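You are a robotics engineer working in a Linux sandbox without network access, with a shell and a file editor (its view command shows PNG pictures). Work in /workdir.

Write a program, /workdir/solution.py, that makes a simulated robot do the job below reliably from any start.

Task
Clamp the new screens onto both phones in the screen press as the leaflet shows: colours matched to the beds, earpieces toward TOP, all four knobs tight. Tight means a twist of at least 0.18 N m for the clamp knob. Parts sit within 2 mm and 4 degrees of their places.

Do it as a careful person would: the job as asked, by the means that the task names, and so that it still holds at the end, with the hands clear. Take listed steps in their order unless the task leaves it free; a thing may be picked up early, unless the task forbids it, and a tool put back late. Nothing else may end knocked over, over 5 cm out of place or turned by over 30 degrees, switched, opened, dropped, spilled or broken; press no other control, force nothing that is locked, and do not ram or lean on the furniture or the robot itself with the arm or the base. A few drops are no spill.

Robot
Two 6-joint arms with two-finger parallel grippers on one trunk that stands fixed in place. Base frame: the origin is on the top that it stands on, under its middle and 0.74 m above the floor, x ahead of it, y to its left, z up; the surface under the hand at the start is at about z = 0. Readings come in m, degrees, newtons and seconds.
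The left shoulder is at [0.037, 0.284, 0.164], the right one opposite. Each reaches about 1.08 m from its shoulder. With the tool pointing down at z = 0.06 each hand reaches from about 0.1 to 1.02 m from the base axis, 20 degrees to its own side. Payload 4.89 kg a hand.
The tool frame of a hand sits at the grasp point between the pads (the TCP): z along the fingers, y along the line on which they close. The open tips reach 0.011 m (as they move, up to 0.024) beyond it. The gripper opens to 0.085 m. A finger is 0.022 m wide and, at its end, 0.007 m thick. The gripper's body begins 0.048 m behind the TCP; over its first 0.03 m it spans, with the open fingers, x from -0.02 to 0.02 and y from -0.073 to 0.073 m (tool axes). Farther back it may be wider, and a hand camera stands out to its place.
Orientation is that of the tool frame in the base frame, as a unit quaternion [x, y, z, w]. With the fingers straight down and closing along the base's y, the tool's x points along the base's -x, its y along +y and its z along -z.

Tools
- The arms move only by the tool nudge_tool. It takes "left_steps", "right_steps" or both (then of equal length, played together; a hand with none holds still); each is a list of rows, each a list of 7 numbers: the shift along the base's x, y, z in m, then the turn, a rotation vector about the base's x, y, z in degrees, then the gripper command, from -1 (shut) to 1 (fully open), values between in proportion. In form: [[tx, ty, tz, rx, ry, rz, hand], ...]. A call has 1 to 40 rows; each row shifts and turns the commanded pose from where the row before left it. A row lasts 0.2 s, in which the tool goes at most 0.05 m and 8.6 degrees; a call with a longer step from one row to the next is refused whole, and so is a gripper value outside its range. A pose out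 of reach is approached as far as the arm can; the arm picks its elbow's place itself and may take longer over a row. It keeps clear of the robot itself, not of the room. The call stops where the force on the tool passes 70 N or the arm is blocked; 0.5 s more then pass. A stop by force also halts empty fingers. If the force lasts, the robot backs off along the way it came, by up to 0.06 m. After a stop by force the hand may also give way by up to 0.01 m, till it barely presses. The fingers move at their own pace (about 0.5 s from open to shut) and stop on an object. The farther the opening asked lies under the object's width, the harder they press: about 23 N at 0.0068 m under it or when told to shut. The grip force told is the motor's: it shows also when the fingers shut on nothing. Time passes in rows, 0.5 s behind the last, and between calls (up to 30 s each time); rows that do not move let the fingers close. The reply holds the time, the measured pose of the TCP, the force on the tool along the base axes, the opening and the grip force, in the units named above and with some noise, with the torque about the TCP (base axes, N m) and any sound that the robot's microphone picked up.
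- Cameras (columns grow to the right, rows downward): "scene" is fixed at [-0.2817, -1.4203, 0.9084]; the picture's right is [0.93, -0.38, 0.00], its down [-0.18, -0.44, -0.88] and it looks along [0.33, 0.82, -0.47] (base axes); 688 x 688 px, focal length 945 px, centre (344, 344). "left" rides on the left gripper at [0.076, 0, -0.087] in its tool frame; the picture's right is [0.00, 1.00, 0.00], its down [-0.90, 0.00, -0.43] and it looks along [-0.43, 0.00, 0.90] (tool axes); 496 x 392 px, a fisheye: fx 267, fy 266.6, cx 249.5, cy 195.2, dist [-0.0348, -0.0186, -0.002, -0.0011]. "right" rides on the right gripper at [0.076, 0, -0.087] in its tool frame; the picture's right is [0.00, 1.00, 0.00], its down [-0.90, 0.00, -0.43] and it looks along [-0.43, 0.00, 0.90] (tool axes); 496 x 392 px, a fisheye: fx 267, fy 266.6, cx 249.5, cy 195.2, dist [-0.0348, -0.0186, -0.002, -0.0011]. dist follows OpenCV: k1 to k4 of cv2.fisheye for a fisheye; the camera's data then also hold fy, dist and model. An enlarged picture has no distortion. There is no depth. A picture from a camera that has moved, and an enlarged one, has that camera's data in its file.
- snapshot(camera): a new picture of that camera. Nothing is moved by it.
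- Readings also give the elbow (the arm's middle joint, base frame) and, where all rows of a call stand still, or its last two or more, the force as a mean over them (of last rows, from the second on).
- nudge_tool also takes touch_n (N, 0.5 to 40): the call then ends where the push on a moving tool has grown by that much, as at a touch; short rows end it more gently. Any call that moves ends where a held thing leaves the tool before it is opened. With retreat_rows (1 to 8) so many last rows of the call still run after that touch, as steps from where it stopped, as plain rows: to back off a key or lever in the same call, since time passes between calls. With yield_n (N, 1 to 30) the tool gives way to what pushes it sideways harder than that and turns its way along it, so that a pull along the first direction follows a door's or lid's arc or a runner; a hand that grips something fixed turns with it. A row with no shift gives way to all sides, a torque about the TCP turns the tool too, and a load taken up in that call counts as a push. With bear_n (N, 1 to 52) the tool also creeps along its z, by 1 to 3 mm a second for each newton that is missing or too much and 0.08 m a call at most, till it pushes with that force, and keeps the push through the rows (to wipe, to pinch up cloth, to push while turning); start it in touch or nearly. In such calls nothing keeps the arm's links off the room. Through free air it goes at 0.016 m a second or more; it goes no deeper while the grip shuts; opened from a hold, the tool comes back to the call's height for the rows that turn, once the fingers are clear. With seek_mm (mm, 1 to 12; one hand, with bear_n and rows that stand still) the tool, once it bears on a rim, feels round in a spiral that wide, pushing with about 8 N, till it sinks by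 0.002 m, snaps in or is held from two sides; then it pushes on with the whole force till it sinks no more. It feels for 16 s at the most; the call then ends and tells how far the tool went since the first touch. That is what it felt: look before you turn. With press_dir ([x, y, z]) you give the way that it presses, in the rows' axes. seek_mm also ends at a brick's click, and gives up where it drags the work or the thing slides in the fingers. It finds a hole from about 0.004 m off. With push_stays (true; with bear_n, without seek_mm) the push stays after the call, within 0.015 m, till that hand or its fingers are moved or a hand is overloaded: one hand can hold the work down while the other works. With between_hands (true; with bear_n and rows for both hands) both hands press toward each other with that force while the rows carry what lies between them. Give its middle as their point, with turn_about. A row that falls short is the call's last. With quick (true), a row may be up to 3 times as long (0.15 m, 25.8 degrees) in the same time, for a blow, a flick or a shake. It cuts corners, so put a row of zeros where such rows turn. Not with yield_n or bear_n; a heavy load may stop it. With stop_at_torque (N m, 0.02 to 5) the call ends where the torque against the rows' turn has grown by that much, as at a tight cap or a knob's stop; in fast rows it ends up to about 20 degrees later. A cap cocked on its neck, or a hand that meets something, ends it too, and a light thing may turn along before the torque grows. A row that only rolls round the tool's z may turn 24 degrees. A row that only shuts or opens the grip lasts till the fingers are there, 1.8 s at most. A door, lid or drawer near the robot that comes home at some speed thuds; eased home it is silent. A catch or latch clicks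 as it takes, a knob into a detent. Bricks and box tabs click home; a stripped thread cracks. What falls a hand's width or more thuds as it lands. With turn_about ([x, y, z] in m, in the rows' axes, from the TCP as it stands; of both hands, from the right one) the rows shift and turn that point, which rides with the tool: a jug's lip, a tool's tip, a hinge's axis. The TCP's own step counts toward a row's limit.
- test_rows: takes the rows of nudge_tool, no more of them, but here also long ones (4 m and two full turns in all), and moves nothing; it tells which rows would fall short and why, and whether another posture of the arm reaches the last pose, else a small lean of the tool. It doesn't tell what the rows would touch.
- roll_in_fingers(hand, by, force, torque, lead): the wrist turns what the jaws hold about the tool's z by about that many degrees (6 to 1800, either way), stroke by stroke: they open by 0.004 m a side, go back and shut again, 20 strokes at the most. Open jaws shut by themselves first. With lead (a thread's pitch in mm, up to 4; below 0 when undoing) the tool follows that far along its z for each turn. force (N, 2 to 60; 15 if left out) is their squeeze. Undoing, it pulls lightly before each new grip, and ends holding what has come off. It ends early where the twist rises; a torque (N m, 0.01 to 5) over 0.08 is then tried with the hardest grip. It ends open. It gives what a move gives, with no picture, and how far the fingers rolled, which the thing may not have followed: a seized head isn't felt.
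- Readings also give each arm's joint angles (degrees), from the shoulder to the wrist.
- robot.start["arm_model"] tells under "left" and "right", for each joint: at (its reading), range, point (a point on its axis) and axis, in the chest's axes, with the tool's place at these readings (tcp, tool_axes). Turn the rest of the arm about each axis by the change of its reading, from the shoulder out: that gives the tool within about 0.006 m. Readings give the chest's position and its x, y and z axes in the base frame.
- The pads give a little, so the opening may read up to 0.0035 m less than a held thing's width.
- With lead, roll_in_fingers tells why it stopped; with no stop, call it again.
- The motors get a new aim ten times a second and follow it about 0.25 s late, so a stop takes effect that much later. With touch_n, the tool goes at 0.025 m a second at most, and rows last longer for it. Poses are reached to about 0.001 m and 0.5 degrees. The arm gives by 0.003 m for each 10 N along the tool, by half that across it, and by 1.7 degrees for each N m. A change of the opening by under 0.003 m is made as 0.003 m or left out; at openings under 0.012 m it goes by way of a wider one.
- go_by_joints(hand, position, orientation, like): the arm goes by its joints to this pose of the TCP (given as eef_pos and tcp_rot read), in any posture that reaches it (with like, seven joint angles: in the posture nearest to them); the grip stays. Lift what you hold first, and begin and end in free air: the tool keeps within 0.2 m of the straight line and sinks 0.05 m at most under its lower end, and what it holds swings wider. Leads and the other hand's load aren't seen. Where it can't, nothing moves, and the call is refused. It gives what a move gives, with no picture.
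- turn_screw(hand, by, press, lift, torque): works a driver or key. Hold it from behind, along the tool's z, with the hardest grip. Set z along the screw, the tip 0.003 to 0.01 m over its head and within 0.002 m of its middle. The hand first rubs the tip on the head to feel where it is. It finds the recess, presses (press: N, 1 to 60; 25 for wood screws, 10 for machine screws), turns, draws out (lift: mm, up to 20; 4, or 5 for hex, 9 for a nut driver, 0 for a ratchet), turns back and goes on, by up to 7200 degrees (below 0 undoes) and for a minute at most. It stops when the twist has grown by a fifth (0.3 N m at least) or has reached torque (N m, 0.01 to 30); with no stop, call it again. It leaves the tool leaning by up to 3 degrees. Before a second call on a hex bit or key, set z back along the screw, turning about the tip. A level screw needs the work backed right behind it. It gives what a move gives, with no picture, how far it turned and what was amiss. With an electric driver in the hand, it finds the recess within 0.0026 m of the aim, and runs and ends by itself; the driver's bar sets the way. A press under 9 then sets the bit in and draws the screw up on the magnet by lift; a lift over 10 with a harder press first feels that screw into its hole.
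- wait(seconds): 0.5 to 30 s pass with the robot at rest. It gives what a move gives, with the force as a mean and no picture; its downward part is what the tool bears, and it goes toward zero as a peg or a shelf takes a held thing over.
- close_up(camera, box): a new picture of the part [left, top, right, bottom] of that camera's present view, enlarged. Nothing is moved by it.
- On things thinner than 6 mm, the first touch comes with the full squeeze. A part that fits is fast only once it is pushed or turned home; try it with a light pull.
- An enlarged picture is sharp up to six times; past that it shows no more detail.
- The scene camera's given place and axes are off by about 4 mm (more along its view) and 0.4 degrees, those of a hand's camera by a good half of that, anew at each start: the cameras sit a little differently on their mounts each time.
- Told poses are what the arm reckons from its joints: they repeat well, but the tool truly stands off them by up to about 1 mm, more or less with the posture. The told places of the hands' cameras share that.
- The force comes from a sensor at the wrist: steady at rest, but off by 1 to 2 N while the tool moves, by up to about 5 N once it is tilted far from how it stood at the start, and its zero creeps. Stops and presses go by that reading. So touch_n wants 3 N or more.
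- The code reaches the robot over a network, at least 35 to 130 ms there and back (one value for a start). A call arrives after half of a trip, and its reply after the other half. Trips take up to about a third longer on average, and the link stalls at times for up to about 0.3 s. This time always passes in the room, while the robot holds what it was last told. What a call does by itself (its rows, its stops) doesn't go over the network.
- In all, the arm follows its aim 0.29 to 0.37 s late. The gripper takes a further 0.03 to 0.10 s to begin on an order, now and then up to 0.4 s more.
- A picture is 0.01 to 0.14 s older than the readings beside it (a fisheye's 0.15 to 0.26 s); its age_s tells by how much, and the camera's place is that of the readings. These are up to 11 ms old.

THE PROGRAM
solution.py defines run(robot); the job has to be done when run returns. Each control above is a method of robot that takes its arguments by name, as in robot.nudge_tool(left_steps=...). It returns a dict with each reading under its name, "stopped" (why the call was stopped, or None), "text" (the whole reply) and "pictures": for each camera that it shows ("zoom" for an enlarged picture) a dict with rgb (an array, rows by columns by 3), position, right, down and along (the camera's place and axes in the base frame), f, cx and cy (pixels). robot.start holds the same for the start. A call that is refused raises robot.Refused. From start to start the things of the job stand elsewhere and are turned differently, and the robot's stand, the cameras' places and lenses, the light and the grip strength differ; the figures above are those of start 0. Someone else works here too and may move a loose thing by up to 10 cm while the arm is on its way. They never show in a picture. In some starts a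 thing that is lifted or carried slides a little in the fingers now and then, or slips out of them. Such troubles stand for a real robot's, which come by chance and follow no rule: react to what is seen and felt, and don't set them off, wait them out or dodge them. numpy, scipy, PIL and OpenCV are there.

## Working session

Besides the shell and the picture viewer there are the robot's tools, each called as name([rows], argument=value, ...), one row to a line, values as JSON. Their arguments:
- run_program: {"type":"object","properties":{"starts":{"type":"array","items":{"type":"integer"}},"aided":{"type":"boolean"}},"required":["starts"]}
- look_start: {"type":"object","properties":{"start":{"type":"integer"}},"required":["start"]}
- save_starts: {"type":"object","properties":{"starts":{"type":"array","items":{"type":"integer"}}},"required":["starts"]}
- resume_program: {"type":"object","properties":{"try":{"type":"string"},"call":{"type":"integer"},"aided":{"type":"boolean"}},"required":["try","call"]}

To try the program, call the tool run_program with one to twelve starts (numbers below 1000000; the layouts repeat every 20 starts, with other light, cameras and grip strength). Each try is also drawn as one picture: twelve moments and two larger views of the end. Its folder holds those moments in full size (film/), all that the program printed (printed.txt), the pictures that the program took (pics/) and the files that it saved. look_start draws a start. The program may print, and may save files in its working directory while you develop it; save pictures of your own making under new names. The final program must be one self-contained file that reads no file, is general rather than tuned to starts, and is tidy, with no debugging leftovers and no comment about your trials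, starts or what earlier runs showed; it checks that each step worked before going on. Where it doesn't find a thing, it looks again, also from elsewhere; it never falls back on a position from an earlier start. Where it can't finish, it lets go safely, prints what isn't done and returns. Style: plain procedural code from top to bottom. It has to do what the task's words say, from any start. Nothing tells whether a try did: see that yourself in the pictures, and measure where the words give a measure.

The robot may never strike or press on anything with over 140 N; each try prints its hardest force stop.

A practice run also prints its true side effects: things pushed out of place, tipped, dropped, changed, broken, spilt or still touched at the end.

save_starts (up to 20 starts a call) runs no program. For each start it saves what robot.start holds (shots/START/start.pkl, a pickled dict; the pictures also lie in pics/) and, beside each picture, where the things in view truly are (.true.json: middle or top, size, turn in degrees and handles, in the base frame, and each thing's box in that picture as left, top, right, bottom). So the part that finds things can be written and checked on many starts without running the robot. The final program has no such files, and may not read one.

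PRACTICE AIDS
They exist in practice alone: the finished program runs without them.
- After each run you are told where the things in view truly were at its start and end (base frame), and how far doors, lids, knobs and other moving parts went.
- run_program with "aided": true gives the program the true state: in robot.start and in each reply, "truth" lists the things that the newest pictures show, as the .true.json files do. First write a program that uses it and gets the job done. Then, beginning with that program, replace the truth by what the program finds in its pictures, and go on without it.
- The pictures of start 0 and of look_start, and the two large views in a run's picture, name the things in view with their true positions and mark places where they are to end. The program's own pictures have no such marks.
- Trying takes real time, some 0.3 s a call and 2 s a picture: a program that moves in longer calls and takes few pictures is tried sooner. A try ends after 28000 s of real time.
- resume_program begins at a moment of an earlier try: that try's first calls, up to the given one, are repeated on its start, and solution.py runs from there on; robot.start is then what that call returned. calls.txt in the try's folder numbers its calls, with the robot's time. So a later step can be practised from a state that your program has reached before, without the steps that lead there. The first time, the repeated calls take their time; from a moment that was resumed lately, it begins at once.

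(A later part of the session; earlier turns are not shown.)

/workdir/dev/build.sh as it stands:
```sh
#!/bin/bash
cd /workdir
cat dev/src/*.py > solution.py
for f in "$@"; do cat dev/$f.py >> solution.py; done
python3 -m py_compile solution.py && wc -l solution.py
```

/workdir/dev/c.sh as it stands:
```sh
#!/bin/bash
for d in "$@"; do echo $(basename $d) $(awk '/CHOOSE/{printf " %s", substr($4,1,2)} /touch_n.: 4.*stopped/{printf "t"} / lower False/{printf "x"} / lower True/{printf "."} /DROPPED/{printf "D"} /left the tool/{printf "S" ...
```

```bash
cd /workdir; dev/c.sh runs/042_*; grep -h "travel failed" runs/042*/dbg.txt | awk '{gsub(/[\[\]]/,""); d=sqrt(($6-$13)^2+($7-$14)^2+($8-$15)^2); if (d<12) print}' | head
```

```text
042_start169 U bot.| bot.| sctt.| sct.| patt.| patttt.| plt.| plt.| bat.| ba.| knt.| knt.| knt.| knt.|
042_start175 U bot.| bot.| sct.| sct.| pat.| pat.| plt.| plS plt.| bat.| bat.| knt.| knt.| knt.| knt.|
042_start177 U bott.| bot.| sct.| sct.| patt.| pat.| plt.| plt.| bat.| ba.| knt.| knt.| knt.| knt.|
042_start186 U bot.| bot.| sct.| sc.| pat.| pat.| plS plp plp plp plp plp plV plS plt.| plt.| bat.| bat.| knt.| knt.| knt.| knt.|
```

```bash
cd /workdir; sed -n '/CHOOSE plate/,/DONE/p' runs/042_start186/dbg.txt | head -56 | cut -c1-220
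```

```text
 521.9 #326 CHOOSE plate None [416.9 392.2 16.0 8.0 0.0 0.0] ('left', '[0.0 -0.0 12.0 0.0 0.0 0.0]', '[368.1 181.2 36.6 -0.0 0.0 0.0]') cpu 19
 531.7 #332  sight v65 ('[416.7 393.1 16.5 8.1 0.0 -0.1]', 'rel', '[-0.1 1.0 0.5 0.1 0.0 -0.1]') ((232, 1.0), (232, 1.0))
 540.4 #338     nudge_tool {'touch_n': 5} [0.4168, 0.393, 0.0284] 0.0689 [-0.1, 0.6, 1.1] 
 544.0 #340  pick True 0.0568
 546.0 #342     nudge_tool {} [0.4156, 0.3219, 0.0745] 0.0 [-0.1, 0.0, -0.1] stopped in row 6 (left hand): the held thing left the tool; the commanded pose is now the measured one | 
 546.0 #342  travel failed left [368.2 180.9 94.9 0.2 0.1 0.0] at [415.6 321.9 74.5 5.5 -0.2 0.2]
 546.0 #342  PUT FAILED False [415.5 322.2 62.6 5.3 -0.3 0.2]
 567.2 #355 NEAR v69 4 plate [415.5 322.2 62.6 5.3 -0.3 0.2] -> [417.1 358.5 13.9 7.8 0.2 7.9] 7 ((464, 1.0), (464, 1.0))
 574.5 #358 CHOOSE plate None [417.1 358.5 13.9 7.8 0.2 7.9] ('left', '[0.0 -0.0 12.0 -0.0 0.0 -0.0]', '[368.1 181.2 36.6 -0.0 0.0 0.0]') cpu 26
 583.2 #364  sight v71 ('[417.2 358.4 13.7 7.8 -0.1 8.8]', 'rel', '[0.1 -0.1 -0.1 0.0 -0.3 0.9]') ((232, 1.0), (232, 1.0))
 591.4 #370     nudge_tool {'touch_n': 5} [0.4178, 0.3563, 0.0328] 0.0695 [-0.8, -0.9, 1.2] stopped in row 6 (left hand): touch | 
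 593.4 #371  pick False 0.0693
 593.4 #373 CHOOSE plate None [417.2 358.4 13.7 7.8 -0.1 8.8] ('left', '[24.0 0.0 12.0 0.0 0.0 -0.0]', '[368.1 181.2 36.6 -0.0 0.0 0.0]') cpu 27
 599.2 #379  sight v73 ('[417.2 358.6 13.9 7.8 0.0 8.9]', 'rel', '[0.0 0.3 0.2 0.0 0.1 0.0]') ((232, 1.0), (232, 1.0))
 611.6 #388     nudge_tool {'touch_n': 5} [0.4408, 0.3594, 0.032] 0.07 [-7.4, -1.7, 15.3] stopped in row 7 (left hand): touch | 
 613.5 #389  pick False 0.0693
 613.5 #391 CHOOSE plate None [417.2 358.6 13.9 7.8 0.0 8.9] ('left', '[-24.0 -0.0 12.0 0.0 0.0 0.0]', '[368.1 181.2 36.6 -0.0 0.0 0.0]') cpu 27
 619.3 #397  sight v75 ('[417.1 358.5 14.1 7.8 0.1 9.0]', 'rel', '[-0.1 -0.1 0.1 -0.0 0.1 0.2]') ((232, 1.0), (232, 1.0))
 631.8 #406     nudge_tool {'touch_n': 5} [0.3933, 0.3525, 0.0325] 0.0695 [-0.8, -0.9, 3.9] stopped in row 7 (left hand): touch | 
 633.7 #407  pick False 0.0693
 633.7 #409 CHOOSE plate None [417.1 358.5 14.1 7.8 0.1 9.0] ('left', '[42.0 -0.0 12.0 -0.0 0.0 -0.0]', '[175.0 175.0 6.0 7.8 0.0 0.0]') cpu 31
 643.1 #415  sight v77 ('[417.1 358.6 13.8 7.8 0.0 9.1]', 'rel', '[-0.0 0.1 -0.3 0.0 -0.1 0.1]') ((232, 1.0), (232, 1.0))
 652.9 #422     nudge_tool {'touch_n': 5} [0.4587, 0.3614, 0.0329] 0.0695 [-0.3, -0.3, 1.0] stopped in row 7 (left hand): touch | 
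 654.9 #423  pick False 0.0693
 654.9 #425 CHOOSE plate None [417.1 358.6 13.8 7.8 0.0 9.1] ('left', '[-42.0 -0.0 12.0 0.0 0.0 -0.0]', '[175.0 175.0 6.0 7.8 0.0 0.0]') cpu 34
 663.3 #431  sight v79 ('[417.2 358.6 13.7 7.8 -0.0 8.9]', 'rel', '[0.1 -0.1 -0.1 -0.0 -0.0 -0.2]') ((226, 0.99), (226, 0.99))
 675.8 #440     nudge_tool {'touch_n': 5} [0.3758, 0.3502, 0.0333] 0.0693 [-0.4, 0.6, 1.7] stopped in row 7 (left hand): touch | 
 677.9 #441  pick False 0.0693
 677.9 #441 CHOOSE plate None [417.2 358.6 13.7 7.8 -0.0 8.9] None cpu 39
 693.1 #446     nudge_tool {'touch_n': 5} [0.4925, 0.3688, 0.0334] 0.0 [-1.7, 0.5, 0.9] 
 698.2 #447     nudge_tool {'touch_n': 12} [0.4547, 0.3624, 0.0338] 0.0 [-0.3, 1.1, 0.7] 
 699.9 #448  SHOVE [453.5 361.9 93.5 -82.1 0.4 -0.1]
 719.3 #461 NEAR v83 4 plate [417.2 358.6 13.7 7.8 -0.0 8.9] -> [387.0 352.4 13.6 7.7 0.3 7.1] 7 ((418, 0.95), (418, 0.95))
 726.8 #464 CHOOSE plate None [387.0 352.4 13.6 7.7 0.3 7.1] ('left', '[-27.0 -0.0 14.2 -0.0 15.0 -0.0]', '[368.1 181.2 36.6 -0.0 0.0 0.0]') cpu 46
 735.3 #470  sight v85 ('[386.9 352.3 13.8 7.9 0.2 8.9]', 'rel', '[-0.1 -0.0 0.2 0.2 -0.1 1.8]') ((228, 0.99), (228, 0.99))
 743.9 #476     nudge_tool {'touch_n': 5} [0.3609, 0.3464, 0.0284] 0.0693 [-0.7, 0.3, 0.3] 
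 747.5 #478     nudge_tool {} [0.3696, 0.3428, 0.0588] 0.0 [-0.5, 0.4, -0.3] stopped in row 7 (left hand): the held thing left the tool; the commanded pose is now the measured one | 
 747.5 #478  pick True 0.0
 747.5 #478  PUT FAILED False [395.2 349.1 42.2 8.5 0.3 9.5]
 769.0 #491 NEAR v89 4 plate [395.2 349.1 42.2 8.5 0.3 9.5] -> [390.1 351.4 13.1 7.6 -0.1 7.0] 7 ((456, 0.99), (456, 0.99))
 775.5 #494 CHOOSE plate None [390.1 351.4 13.1 7.6 -0.1 7.0] ('left', '[-22.2 0.0 14.9 -0.0 30.0 -0.0]', '[368.1 181.2 36.6 -0.0 0.0 0.0]') cpu 52
 784.4 #500  sight v91 ('[390.0 351.5 13.6 7.8 -0.1 8.5]', 'rel', '[-0.1 0.1 0.4 0.2 0.0 1.5]') ((220, 0.97), (220, 0.97))
 797.2 #509     nudge_tool {'touch_n': 5} [0.3688, 0.3463, 0.029] 0.0693 [-0.4, 0.7, -0.4] 
 800.9 #511  pick True 0.0568
 804.9 #514  grip v92 [-0.2 0.3 -0.0 0.5 -0.4 0.2] ((81, 1.0), (81, 1.0))
 810.8 #516     nudge_tool {'touch_n': 4} [0.3479, 0.1814, 0.0536] 0.0568 [-0.1, -0.1, 0.8] stopped in row 18 (left hand): touch | 
 810.8 #516  lower True [ 0.4  0.3 -0.7] 0.1
 819.7 #524  sight v94 ('[368.4 181.5 35.6 -0.2 0.1 -0.1]', 'rel', '[0.3 0.3 -1.0 -0.2 0.1 -0.1]') ((224, 0.98), (224, 0.98))
 819.7 #524 DONE
 819.7 #526 CHOOSE plate None [391.1 -140.2 16.0 176.0 0.0 0.0] ('left', '[-0.0 0.0 12.0 180.0 0.0 0.0]', '[368.1 89.2 36.6 180.0 0.0 0.0]') cpu 53
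 829.9 #532  sight v96 ('[389.5 -140.4 16.0 175.9 0.0 0.2]', 'rel', '[1.6 0.3 -0.0 -0.1 0.0 0.2]') ((232, 1.0), (232, 1.0))
 842.8 #541     nudge_tool {'touch_n': 5} [0.3899, -0.1403, 0.028] 0.0693 [-0.3, -0.3, -0.3] 
 846.5 #543  pick True 0.0568
 851.2 #546  grip v97 [0.2 -0.4 0.4 0.2 -0.2 -0.9] ((116, 1.0), (116, 1.0))
 862.4 #552     nudge_tool {'touch_n': 4} [0.368, 0.0893, 0.0487] 0.0568 [-0.9, 0.1, -1.0] stopped in row 17 (left hand): touch | 
 862.4 #552  lower True [-0.4  0.3  0.3] 0.35
```

```bash
cd /workdir; dev/build.sh; python3 -m pyflakes solution.py 2>&1 | head; awk 'length>120{print FILENAME":"FNR": "length}' dev/src/*.py | wc -l; awk 'length>120{print FILENAME":"FNR":"length": "$0}' dev/src/*.py | cut -c9-; python3 - <<'E'
import ast,re,collections
s=open('/workdir/solution.py').read(); t=ast.parse(s)
names=[n.id for n in ast.walk(t) if isinstance(n,ast.Name) and isinstance(n.ctx,ast.Load)]
c=collections.Counter(names)
top=[]
for n in t.body:
    if isinstance(n,ast.FunctionDef): top.append(n.name)
    elif isinstance(n,ast.Assign): top+=[x.id for x in ast.walk(n.targets[0]) if isinstance(x,ast.Name)]
    elif isinstance(n,(ast.Import,ast.ImportFrom)): top+=[a.asname or a.name for a in n.names]
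print('unused',[x for x in top if not c[x]])
for f in ast.walk(t):
    if isinstance(f,ast.FunctionDef):
        st={n.id for n in ast.walk(f) if isinstance(n,ast.Name) and isinstance(n.ctx,ast.Store)}|{a.arg for a in f.args.args}
        ld={n.id for n in ast.walk(f) if isinstance(n,ast.Name) and isinstance(n.ctx,ast.Load)}
        if st-ld-{'_'}: print(f.name,'unused local',st-ld-{'_'})
        if st&set(top): print(f.name,'shadows',st&set(top))
E
```

```text
1409 solution.py
python3.13: No module named pyflakes
15
20_move.py:109:123:     lift = np.arctan2(joint[2], joint[0]) + np.arccos((span ** 2 + UPPER_ARM ** 2 - FOREARM ** 2) / (2 * span * UPPER_ARM))
20_move.py:120:121:     return np.interp(opening, (0.016, 0.028, 0.04, 0.057, 0.066, 0.085), (0.0241, 0.0236, 0.0226, 0.0195, 0.0174, 0.011))
20_move.py:127:122:     finger = [(x, y + 0.0035, tip - back, 0.0035) for x in (-0.0075, 0, 0.0075) for back in (0.0035, 0.011, 0.019, 0.026)]
20_move.py:261:124:     view = dict(rgb=picture["rgb"], f=picture["f"], cx=picture["cx"], cy=picture["cy"], pose=pose @ NOW["correction"][hand])
30_vision.py:35:122:         return np.vstack([rectangle(0.1896, 0.0156, 0.001, spacing=0.004), circle(0.004, -STUD_X), circle(0.004, STUD_X)])
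30_vision.py:146:121:             scores += match(spectrum, eye + rays * (level - eye[2]) / rays[..., 2:] - grid[0], step) * np.sqrt(len(rays))
40_find.py:118:129:         thing["votes"] = sum(seen["score"] ** 4 for seen in like(thing, sightings) if apart(seen["pose"], thing["pose"]) < 0.015)
40_find.py:163:122:         if seen and all(apart(seen["pose"], known["pose"]) > 0.012 for known in like(part, NOW["loose"] + NOW["placed"])):
40_find.py:190:129:     foot = np.vstack([segment(*((0, y, 0) for y in ends), 0.0053)] + [segment((0.002, y, 0), (0.06, y, 0), 0.002) for y in ends])
50_survey.py:88:123:     spots = [frame(z=0.24), frame(z=0.12, yaw=-150), frame(z=0.12, yaw=-75), frame(z=0.12, yaw=75), frame(z=0.12, yaw=150),
50_survey.py:90:123:     views = [look(robot, hand, corners(rough, 0.135, 0.16)) for spot in spots if travel(robot, hand, middle @ spot @ DOWN)]
60_job.py:30:121:         tip = frame(offset / 1000 - corner * np.sign(lean), 0, 0.011 * abs(np.sin(np.radians(lean))) - depth, pitch=lean)
60_job.py:50:128:         spots = [frame(x, y, 0.012, heading + turn) for x in np.arange(0.15, 0.55, 0.025) for y in np.arange(-0.4, 0.55, 0.025)]
60_job.py:443:127:         missing = [kind for kind in SIZE if sum(part["kind"] == kind for part in NOW["placed"]) < (4 if kind == "knob" else 2)]
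60_job.py:444:123:         print(f"Not done: {reason}. The knobs are not tight. Still to be put in place: {', '.join(missing) or 'nothing'}.")
unused ['run']
frame shadows {'roll'}
moved shadows {'shift'}
to_polar shadows {'roll'}
from_polar shadows {'roll'}
arc shadows {'roll'}
arm_spheres shadows {'span'}
span shadows {'grip'}
load_spheres shadows {'grip'}
segment shadows {'span'}
```

```bash
cd /workdir && wc -l dev/src/*.py && cat dev/build.sh && cat dev/src/10_head.py dev/src/20_move.py
```

```text
  158 dev/src/10_head.py
  264 dev/src/20_move.py
  207 dev/src/30_vision.py
  202 dev/src/40_find.py
  133 dev/src/50_survey.py
  445 dev/src/60_job.py
 1409 total
#!/bin/bash
cd /workdir
cat dev/src/*.py > solution.py
for f in "$@"; do cat dev/$f.py >> solution.py; done
python3 -m py_compile solution.py && wc -l solution.py
"""Clamp the new screens onto both phones in the screen press.

The hand cameras find the press, the parts and what is in the way. The parts are then stacked in
the leaflet's order: bodies, screens, pads, plates, bars, knobs. Each is measured where it lies,
in the fingers and in its place. Last, the knobs are tightened in turn.

Poses are 4 x 4 matrices in the base frame. A thing is a dict of kind, colour and pose. Its frame
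lies in the middle of its top face, with x toward the earpiece. The beds' frame has x toward TOP.
"""
from functools import lru_cache
from itertools import product

import cv2
import numpy as np
from numpy.linalg import inv, norm
from scipy.fft import fft2, ifft2, next_fast_len
from scipy.ndimage import gaussian_filter1d, maximum_filter
from scipy.optimize import least_squares
from scipy.spatial.distance import cdist
from scipy.spatial.transform import Rotation

# The robot.
HANDS = ("left", "right")
SIDE = {"left": 1, "right": -1}
OTHER = {"left": "right", "right": "left"}
SHOULDER_Z, UPPER_ARM, FOREARM = 0.164, 0.425, 0.392
WRIST_ASIDE, WRIST_OUT, WRIST_BACK = 0.134, 0.1, 0.242
FULL_OPEN, PALM_EDGE = 0.085, (0.008, 0, -0.048)
DOWN = np.diag([-1.0, 1.0, -1.0, 1.0])

# The parts in the leaflet's order (length, width, thickness), and the press.
SIZE = {"body": (0.124, 0.057, 0.008), "screen": (0.124, 0.057, 0.003),
        "pad": (0.124, 0.057, 0.004), "plate": (0.124, 0.057, 0.006),
        "bar": (0.190, 0.016, 0.010), "knob": (0.028, 0.028, 0.020)}
SLABS = ("body", "screen", "pad", "plate")
DRUM_RADIUS, DRUM_HEIGHT, BOSS_RADIUS = 0.0137, 0.013, 0.007
BAR_FLANK = np.array([[1, 0, 0, 0], [0, 0, 1, 0.008], [0, -1, 0, -0.005], [0, 0, 0, 1]])
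PRESS_SIZE = (0.202, 0.194, 0.012)
BED_Y, BED_Z = 0.046, 0.016
PINS, PIN_TOP = ((0.0654, 0.015), (0.044, 0.032)), 0.0355
STUD_X, STUD_TOP = 0.084, 0.062
LEAFLET_WIDTH, LEAFLET_LENGTH, LEAFLET_SLOPE = 0.42, 0.30, 62
THREAD, PITCH = 0.0055, 1.0

# The heights at which a thing may come to lie: from the mat over the rests up to the stacks.
SUPPORTS = (0, 0.005, 0.011, 0.017, 0.024, 0.03, 0.037, 0.047)

# Handling: how far below a thing's top the finger tips grip it, how much wider than it they open,
# from how far back the hand looks at it, how far the hand lifts it and how far the tool may lean.
GRIP_DEPTH = {"body": 0.0095, "screen": 0.0045, "pad": 0.0055, "plate": 0.0075, "bar": 0.008, "knob": 0.015}
PLAY, LOOK_BACK, LIFT, MOST_LEAN = 0.012, 0.07, 0.035, 51
KNOB_GRIP_Z, TORQUE = 0.056, 0.27

# The latest readings and what has been found out so far.
NOW = {}


# ---------------------------------------------------------------- geometry

def wrap(angle):
    return (angle + 180) % 360 - 180


def frame(x=0.0, y=0.0, z=0.0, yaw=0.0, pitch=0.0, roll=0.0):
    pose = np.eye(4)
    pose[:3, :3] = Rotation.from_euler("ZYX", [yaw, pitch, roll], degrees=True).as_matrix()
    pose[:3, 3] = x, y, z
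    return pose


def small(change):
    """A pose from a shift in mm and a rotation vector in degrees."""
    pose = np.eye(4)
    pose[:3, :3] = Rotation.from_rotvec(change[3:6], degrees=True).as_matrix()
    pose[:3, 3] = np.asarray(change[:3]) / 1000
    return pose


def apply(pose, points):
    return np.asarray(points) @ pose[:3, :3].T + pose[:3, 3]


def angles(pose):
    return Rotation.from_matrix(pose[:3, :3]).as_euler("ZYX", degrees=True)


def bearing(vector):
    return np.degrees(np.arctan2(vector[1], vector[0]))


def tilt(pose):
    """The angle by which a pose's z axis is off the upright."""
    return np.degrees(np.arccos(np.clip(pose[2, 2], -1, 1)))


def moved(pose, shift):
    pose = pose.copy()
    pose[:3, 3] += shift
    return pose


def raised(pose, height):
    return moved(pose, (0, 0, height))


def backed(pose, distance):
    """A tool's pose, drawn back along its fingers."""
    return moved(pose, -distance * pose[:3, 2])


def between(start, end, share):
    change = inv(start) @ end
    turn = Rotation.from_matrix(change[:3, :3]).as_rotvec(degrees=True)
    return start @ small(share * np.r_[1000 * change[:3, 3], turn])


def apart(a, b):
    """The level distance between two poses."""
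    return norm(a[:2, 3] - b[:2, 3])


def gap(a, b):
    """The distance and the angle between two poses."""
    change = inv(a) @ b
    return norm(change[:3, 3]), np.degrees(Rotation.from_matrix(change[:3, :3]).magnitude())


def close(a, b, distance, angle):
    return all(np.less(gap(a, b), (distance, angle)))


def corners(pose, length, width, depth=0.0):
    """The corners of a box under a pose."""
    return apply(pose, list(product((-length / 2, length / 2), (-width / 2, width / 2), (0, -depth))))


def bottom(kind, pose):
    """The height of a thing's lowest point."""
    points = apply(pose, edges_of(kind)[:, 0]) if kind == "knob" else corners(pose, *SIZE[kind])
    return points[:, 2].min()


def lying(kind, pose, support=0.0):
    """A thing's pose, moved up or down till the thing rests at this height."""
    return raised(pose, support - bottom(kind, pose))


def levelled(kind, pose):
    """A thing's pose without its tilt."""
    return frame(*pose[:3, 3], 0 if kind == "knob" else bearing(pose[:, 0]))


def on_press(pose):
    return all(2 * np.abs((inv(NOW["press"]) @ pose)[:2, 3]) < PRESS_SIZE[:2])


def like(thing, things):
    return [other for other in things if (other["kind"], other["colour"]) == (thing["kind"], thing["colour"])]


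# ---------------------------------------------------------------- moving an arm

def note(reply):
    NOW.update({name: reading for name, reading in reply.items() if name.startswith((*HANDS, "stopped"))})
    return reply


def tool(hand):
    pose = frame(*NOW[hand + "_eef_pos"])
    pose[:3, :3] = Rotation.from_quat(NOW[hand + "_tcp_rot"]).as_matrix()
    return pose


def rows_for(hand, path):
    """One row for each pose of a path that begins where the tool is."""
    poses = np.array([tool(hand), *path])
    turns = Rotation.from_matrix(poses[1:, :3, :3] @ poses[:-1, :3, :3].transpose(0, 2, 1)).as_rotvec(degrees=True)
    command = 2 * NOW["opening"][hand] / FULL_OPEN - 1
    return np.c_[np.diff(poses[:, :3, 3], axis=0), turns, np.full(len(path), command)].tolist()


def move(robot, hand, path, **options):
    """Follows a path and comes to rest. Tells whether the tool got to its end."""
    rows = rows_for(hand, [*path, path[-1], path[-1]])
    for first in range(0, len(rows), 40):
        if note(robot.nudge_tool(**{hand + "_steps": rows[first:first + 40]}, **options))["stopped"]:
            return False
    return close(path[-1], tool(hand), 0.005, 3)


def line(start, end, step=0.02):
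    """The poses along a straight line, without its start."""
    distance, angle = gap(start, end)
    return [between(start, end, share) for share in np.linspace(0, 1, int(max(distance / step, angle / 7)) + 2)[1:]]


def slide(robot, hand, goal, step=0.02, **options):
    return move(robot, hand, line(tool(hand), goal, step), **options)


def settle(robot, hand, goal):
    """Goes to a pose nearby and takes out what the arm lacks of it. Tells whether the tool is there."""
    arrived = slide(robot, hand, goal, 0.01)
    for _ in range(4):
        if arrived and not (apart(goal, tool(hand)) < 0.0003 and close(goal, tool(hand), 0.0008, 0.3)):
            arrived = slide(robot, hand, between(tool(hand), goal, 0.7))
    return arrived and close(goal, tool(hand), 0.0015, 1.5)


def set_opening(robot, hand, opening):
    if NOW["opening"][hand] != opening:
        NOW["opening"][hand] = opening
        move(robot, hand, [tool(hand)])


def in_reach(robot, hand, *paths):
    """Asks the robot whether the arm can follow these paths, one after the other."""
    stride = sum(map(len, paths)) // (40 - len(paths)) + 1
    rows = rows_for(hand, [pose for path in paths for pose in path[::-stride][::-1]])
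    if norm(np.array(rows)[:, 3:6], axis=1).sum() > 700:
        return False
    return "every row is in reach" in robot.test_rows(**{hand + "_steps": rows})["text"]


# ---------------------------------------------------------------- the room that an arm takes

def to_polar(hand, pose):
    """A tool's pose as the arm has it: swing, the wrist's reach and height, twist, pitch and roll."""
    wrist = backed(pose, WRIST_BACK)[:3, 3]
    x, y = wrist[:2] - NOW["base"][hand]
    out = np.sqrt(max(x * x + y * y - WRIST_ASIDE ** 2, 0))
    swing = np.degrees(np.arctan2(y, x) + SIDE[hand] * np.arctan2(WRIST_ASIDE, out))
    yaw, pitch, roll = angles(pose @ DOWN)
    return np.array([swing, out, wrist[2], wrap(yaw - swing), pitch, roll])


def from_polar(hand, polar):
    swing, out, height, twist, pitch, roll = polar
    wrist = frame(*NOW["base"][hand], 0, swing) @ frame(out, -SIDE[hand] * WRIST_ASIDE, height, twist, pitch, roll)
    return backed(wrist @ DOWN, -WRIST_BACK)


def arc(hand, start, end, step=0.02):
    """The poses along a curve round the arm's base, on which the wrist doesn't wind up."""
    first, last = to_polar(hand, start), to_polar(hand, end)
    swing, out, height, twist, pitch, roll = last - first
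    length = norm([np.radians(swing) * (max(first[1], last[1]) + 0.05), out, height]) + 0.004 * np.hypot(pitch, roll)
    count = int(max(length / step, norm([swing + twist, pitch, roll]) / 7)) + 1
    return [from_polar(hand, polar) for polar in np.linspace(first, last, count + 1)[1:-1]] + [end]


def placed_spheres(pose, spheres):
    return np.c_[apply(pose, spheres[:, :3]), spheres[:, 3:]]


def arm_spheres(hand, pose):
    """Spheres (x, y, z, radius) that fill the arm from its foot on; None where its joints can't do it."""
    swing, out, height = to_polar(hand, pose)[:3]
    plane = frame(*NOW["base"][hand], SHOULDER_Z, swing)
    axes = (inv(plane) @ pose)[:3, :3]
    ahead = np.cross(axes[:, 2], (0, 1, 0))
    ahead /= norm(ahead)
    joint = np.array([out, 0, height - SHOULDER_Z]) - WRIST_OUT * ahead
    span = norm(joint)
    if not (out > 0 and 0.145 < span < UPPER_ARM + FOREARM - 0.003 and ahead @ axes[:, 0] < 0.965):
        return None
    lift = np.arctan2(joint[2], joint[0]) + np.arccos((span ** 2 + UPPER_ARM ** 2 - FOREARM ** 2) / (2 * span * UPPER_ARM))
    elbow, aside = UPPER_ARM * np.array([np.cos(lift), 0, np.sin(lift)]), np.array([0, -SIDE[hand] * WRIST_ASIDE, 0])
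    spheres = [(0, 0, -SHOULDER_Z, 0.076)] + [(0, 0, z, 0.06) for z in np.linspace(-0.12, 0, 4)]
    spheres += [(*centre, 0.055) for centre in np.linspace(aside, elbow + aside, 7)]
    spheres += [(*elbow - 0.1 * aside, 0.06), (*joint - 0.1 * aside, 0.045), (*joint + aside, 0.05)]
    spheres += [(*centre, 0.045) for centre in np.linspace(elbow, joint, 7)[1:-1]]
    return placed_spheres(plane, np.array(spheres))


def finger_reach(opening):
    """How far the finger tips stand out beyond the tool's frame."""
    return np.interp(opening, (0.016, 0.028, 0.04, 0.057, 0.066, 0.085), (0.0241, 0.0236, 0.0226, 0.0195, 0.0174, 0.011))


def hand_spheres(opening):
    """Spheres that fill the fingers, the gripper and its camera, in the tool's frame.
    The last column is the distance that the robot keeps between them and its own arms."""
    tip, y = finger_reach(opening), opening / 2
    finger = [(x, y + 0.0035, tip - back, 0.0035) for x in (-0.0075, 0, 0.0075) for back in (0.0035, 0.011, 0.019, 0.026)]
    finger += [(0, y + 0.011, tip - 0.042, 0.014), (0, y + 0.011, -0.06, 0.02)]
    body = [(0, 0, -back, 0.04) for back in (0.095, 0.13, 0.17, 0.21, 0.255)] + [(0.076, 0, -0.1, 0.022)]
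    spheres = np.vstack([finger, np.array(finger) * (1, -1, 1, 1), body])
    return np.c_[spheres, np.full(len(spheres), 0.025)]


def span(kind, grip):
    """How wide a thing is between the fingers when it has this pose in the tool's frame."""
    return SIZE[kind][2] if kind == "bar" and abs(grip[1, 2]) > 0.7 else SIZE[kind][1]


def load_spheres(kind, grip):
    """Spheres that fill the gripper and a thing that has this pose in it."""
    length, width, thickness = SIZE[kind]
    xs, ys = (np.linspace(0.005 - size / 2, size / 2 - 0.005, int(size / 0.015) + 1) for size in (length, width))
    spheres = np.array([(x, y, 0.005 - thickness, 0.006, 0) for x in xs for y in ys])
    if kind == "knob":
        spheres = np.array([(0, 0, -thickness / 2, width / 2, 0)])
    return np.vstack([hand_spheres(span(kind, grip)), placed_spheres(grip, spheres)])


def block(top, length, width, depth, rounding=0.0):
    """An obstacle: a box under a pose, grown all round by rounding."""
    return inv(top @ frame(z=-depth / 2)), np.array([length, width, depth]) / 2, rounding


def obstacles(but=None, sunk=0.0):
    """The room and the parts, the loose ones taken to lie lower by sunk."""
    things = [(thing["kind"], raised(thing["pose"], -sunk)) for thing in NOW["loose"] if thing is not but]
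    things += [(thing["kind"], thing["pose"]) for thing in NOW["placed"]]
    return NOW["room"] + [block(pose, *SIZE[kind]) for kind, pose in things]


def keeps_off(spheres, blocks, margin):
    return all((norm(np.maximum(np.abs(apply(inverse, spheres[:, :3])) - half, 0), axis=1)
                > spheres[:, 3] + rounding + margin).all() for inverse, half, rounding in blocks)


def is_free(hand, path, spheres, blocks, margin):
    """Whether the arm and these spheres on its tool keep off the obstacles and the robot itself."""
    whole = []
    for pose in path:
        arm, end = arm_spheres(hand, pose), placed_spheres(pose, spheres)
        if arm is None:
            return False
        near = np.vstack([arm[:12], NOW["parked"][OTHER[hand]]])
        if (cdist(end[:, :3], near[:, :3]) < end[:, 3:].sum(1, keepdims=True) + near[:, 3]).any():
            return False
        whole += [arm[8:], end[:, :4]]
    return not whole or keeps_off(np.vstack(whole), blocks, margin)


def routes(hand, start, end, spheres, blocks):
    """The free ways from one pose to another, the low and short ones first."""
    if not is_free(hand, [end], spheres, blocks, 0):
        return
    middle = (to_polar(hand, start) + to_polar(hand, end)) / 2
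    level = max(start[2, 3], end[2, 3])
    ways = [(start, middle, end)]
    for height, (out, up) in product((0, 0.04, 0.1, 0.2), ((0, 0), (-0.08, 0), (0.08, 0), (0, 0.15), (-0.16, 0.05))):
        first, last = (raised(pose, min(level + height - pose[2, 3], 0.06 + height)) for pose in (start, end))
        middle = (to_polar(hand, first) + to_polar(hand, last)) / 2 + (0, out, up, 0, 0, 0)
        ways.append((first, middle, last))
    for first, middle, last in ways:
        via = from_polar(hand, middle)
        path = line(start, first) + arc(hand, first, via) + arc(hand, via, last) + line(last, end)
        away = [pose for pose in path if min(gap(pose, start)[0], gap(pose, end)[0]) > 0.025]
        if is_free(hand, away, spheres, blocks, 0.008):
            yield path


def travel(robot, hand, goal, spheres=None):
    """Takes the tool to a pose by a free way. Tells whether it got there."""
    spheres = hand_spheres(NOW["opening"][hand]) if spheres is None else spheres
    for path in routes(hand, tool(hand), goal, spheres, obstacles()):
        if in_reach(robot, hand, path):
            return move(robot, hand, path)
    return False


def stations(hand):
    """The poses from ready to parked. The upper arm stands upright in each, clear of the walls."""
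    return [from_polar(hand, (swing * SIDE[hand], WRIST_OUT + FOREARM * np.sin(elbow),
                              SHOULDER_Z + UPPER_ARM + FOREARM * np.cos(elbow), 0, 0, 0))
            for swing, elbow in zip((-35, -45, -60), np.radians((90, 60, 26)))]


def pass_through(robot, hand, poses):
    path = [pose for start, end in zip([tool(hand), *poses], poses) for pose in arc(hand, start, end, 0.04)]
    if not move(robot, hand, path):
        raise RuntimeError(f"the {hand} arm is held up")


def rise(robot, hand):
    """Takes the working arm up to its ready pose, if need be by first drawing back along the fingers."""
    for _ in range(3):
        if travel(robot, hand, stations(hand)[0]):
            return True
        slide(robot, hand, backed(tool(hand), 0.03), touch_n=8)
    return False


def use(robot, hand):
    """Only one arm works at a time: parks the other one, high above the table, and readies this one."""
    working = NOW["working"]
    if working == hand:
        return
    if working:
        if not rise(robot, working):
            raise RuntimeError(f"the {working} arm finds no way up")
        pass_through(robot, working, stations(working)[1:])
    NOW["working"] = hand
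    pass_through(robot, hand, stations(hand)[1::-1])


# ---------------------------------------------------------------- taking pictures

def camera_pose(picture):
    pose = frame(*picture["position"])
    pose[:3, :3] = Rotation.from_matrix(np.c_[picture["right"], picture["down"], picture["along"]]).as_matrix()
    return pose


def look(robot, hand, points):
    """An enlarged picture of some points, without the gripper's body and with the pose of its camera."""
    lens, mount = NOW["lens"][hand], NOW["mount"][hand]
    pixels = project(dict(lens, pose=tool(hand) @ mount), points)
    size = np.array(lens["rgb"].shape[1::-1])
    low = np.clip(pixels.min(0) - 6, 0, size - 40)
    high = np.clip(pixels.max(0) + 6, low + 30, size)
    picture = note(robot.close_up(camera=hand, box=[int(side) for side in (*low, *high)]))["pictures"]["zoom"]
    pose = camera_pose(picture)
    pose[:3, 3] = tool(hand)[:3, 3] - pose[:3, :3] @ inv(mount)[:3, 3]
    view = dict(rgb=picture["rgb"], f=picture["f"], cx=picture["cx"], cy=picture["cy"], pose=pose @ NOW["correction"][hand])
    last_row = max(int(project(view, apply(tool(hand), PALM_EDGE))[1]), 100)
    return balanced(dict(view, rgb=view["rgb"][:last_row]), NOW["gains"][hand])
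```

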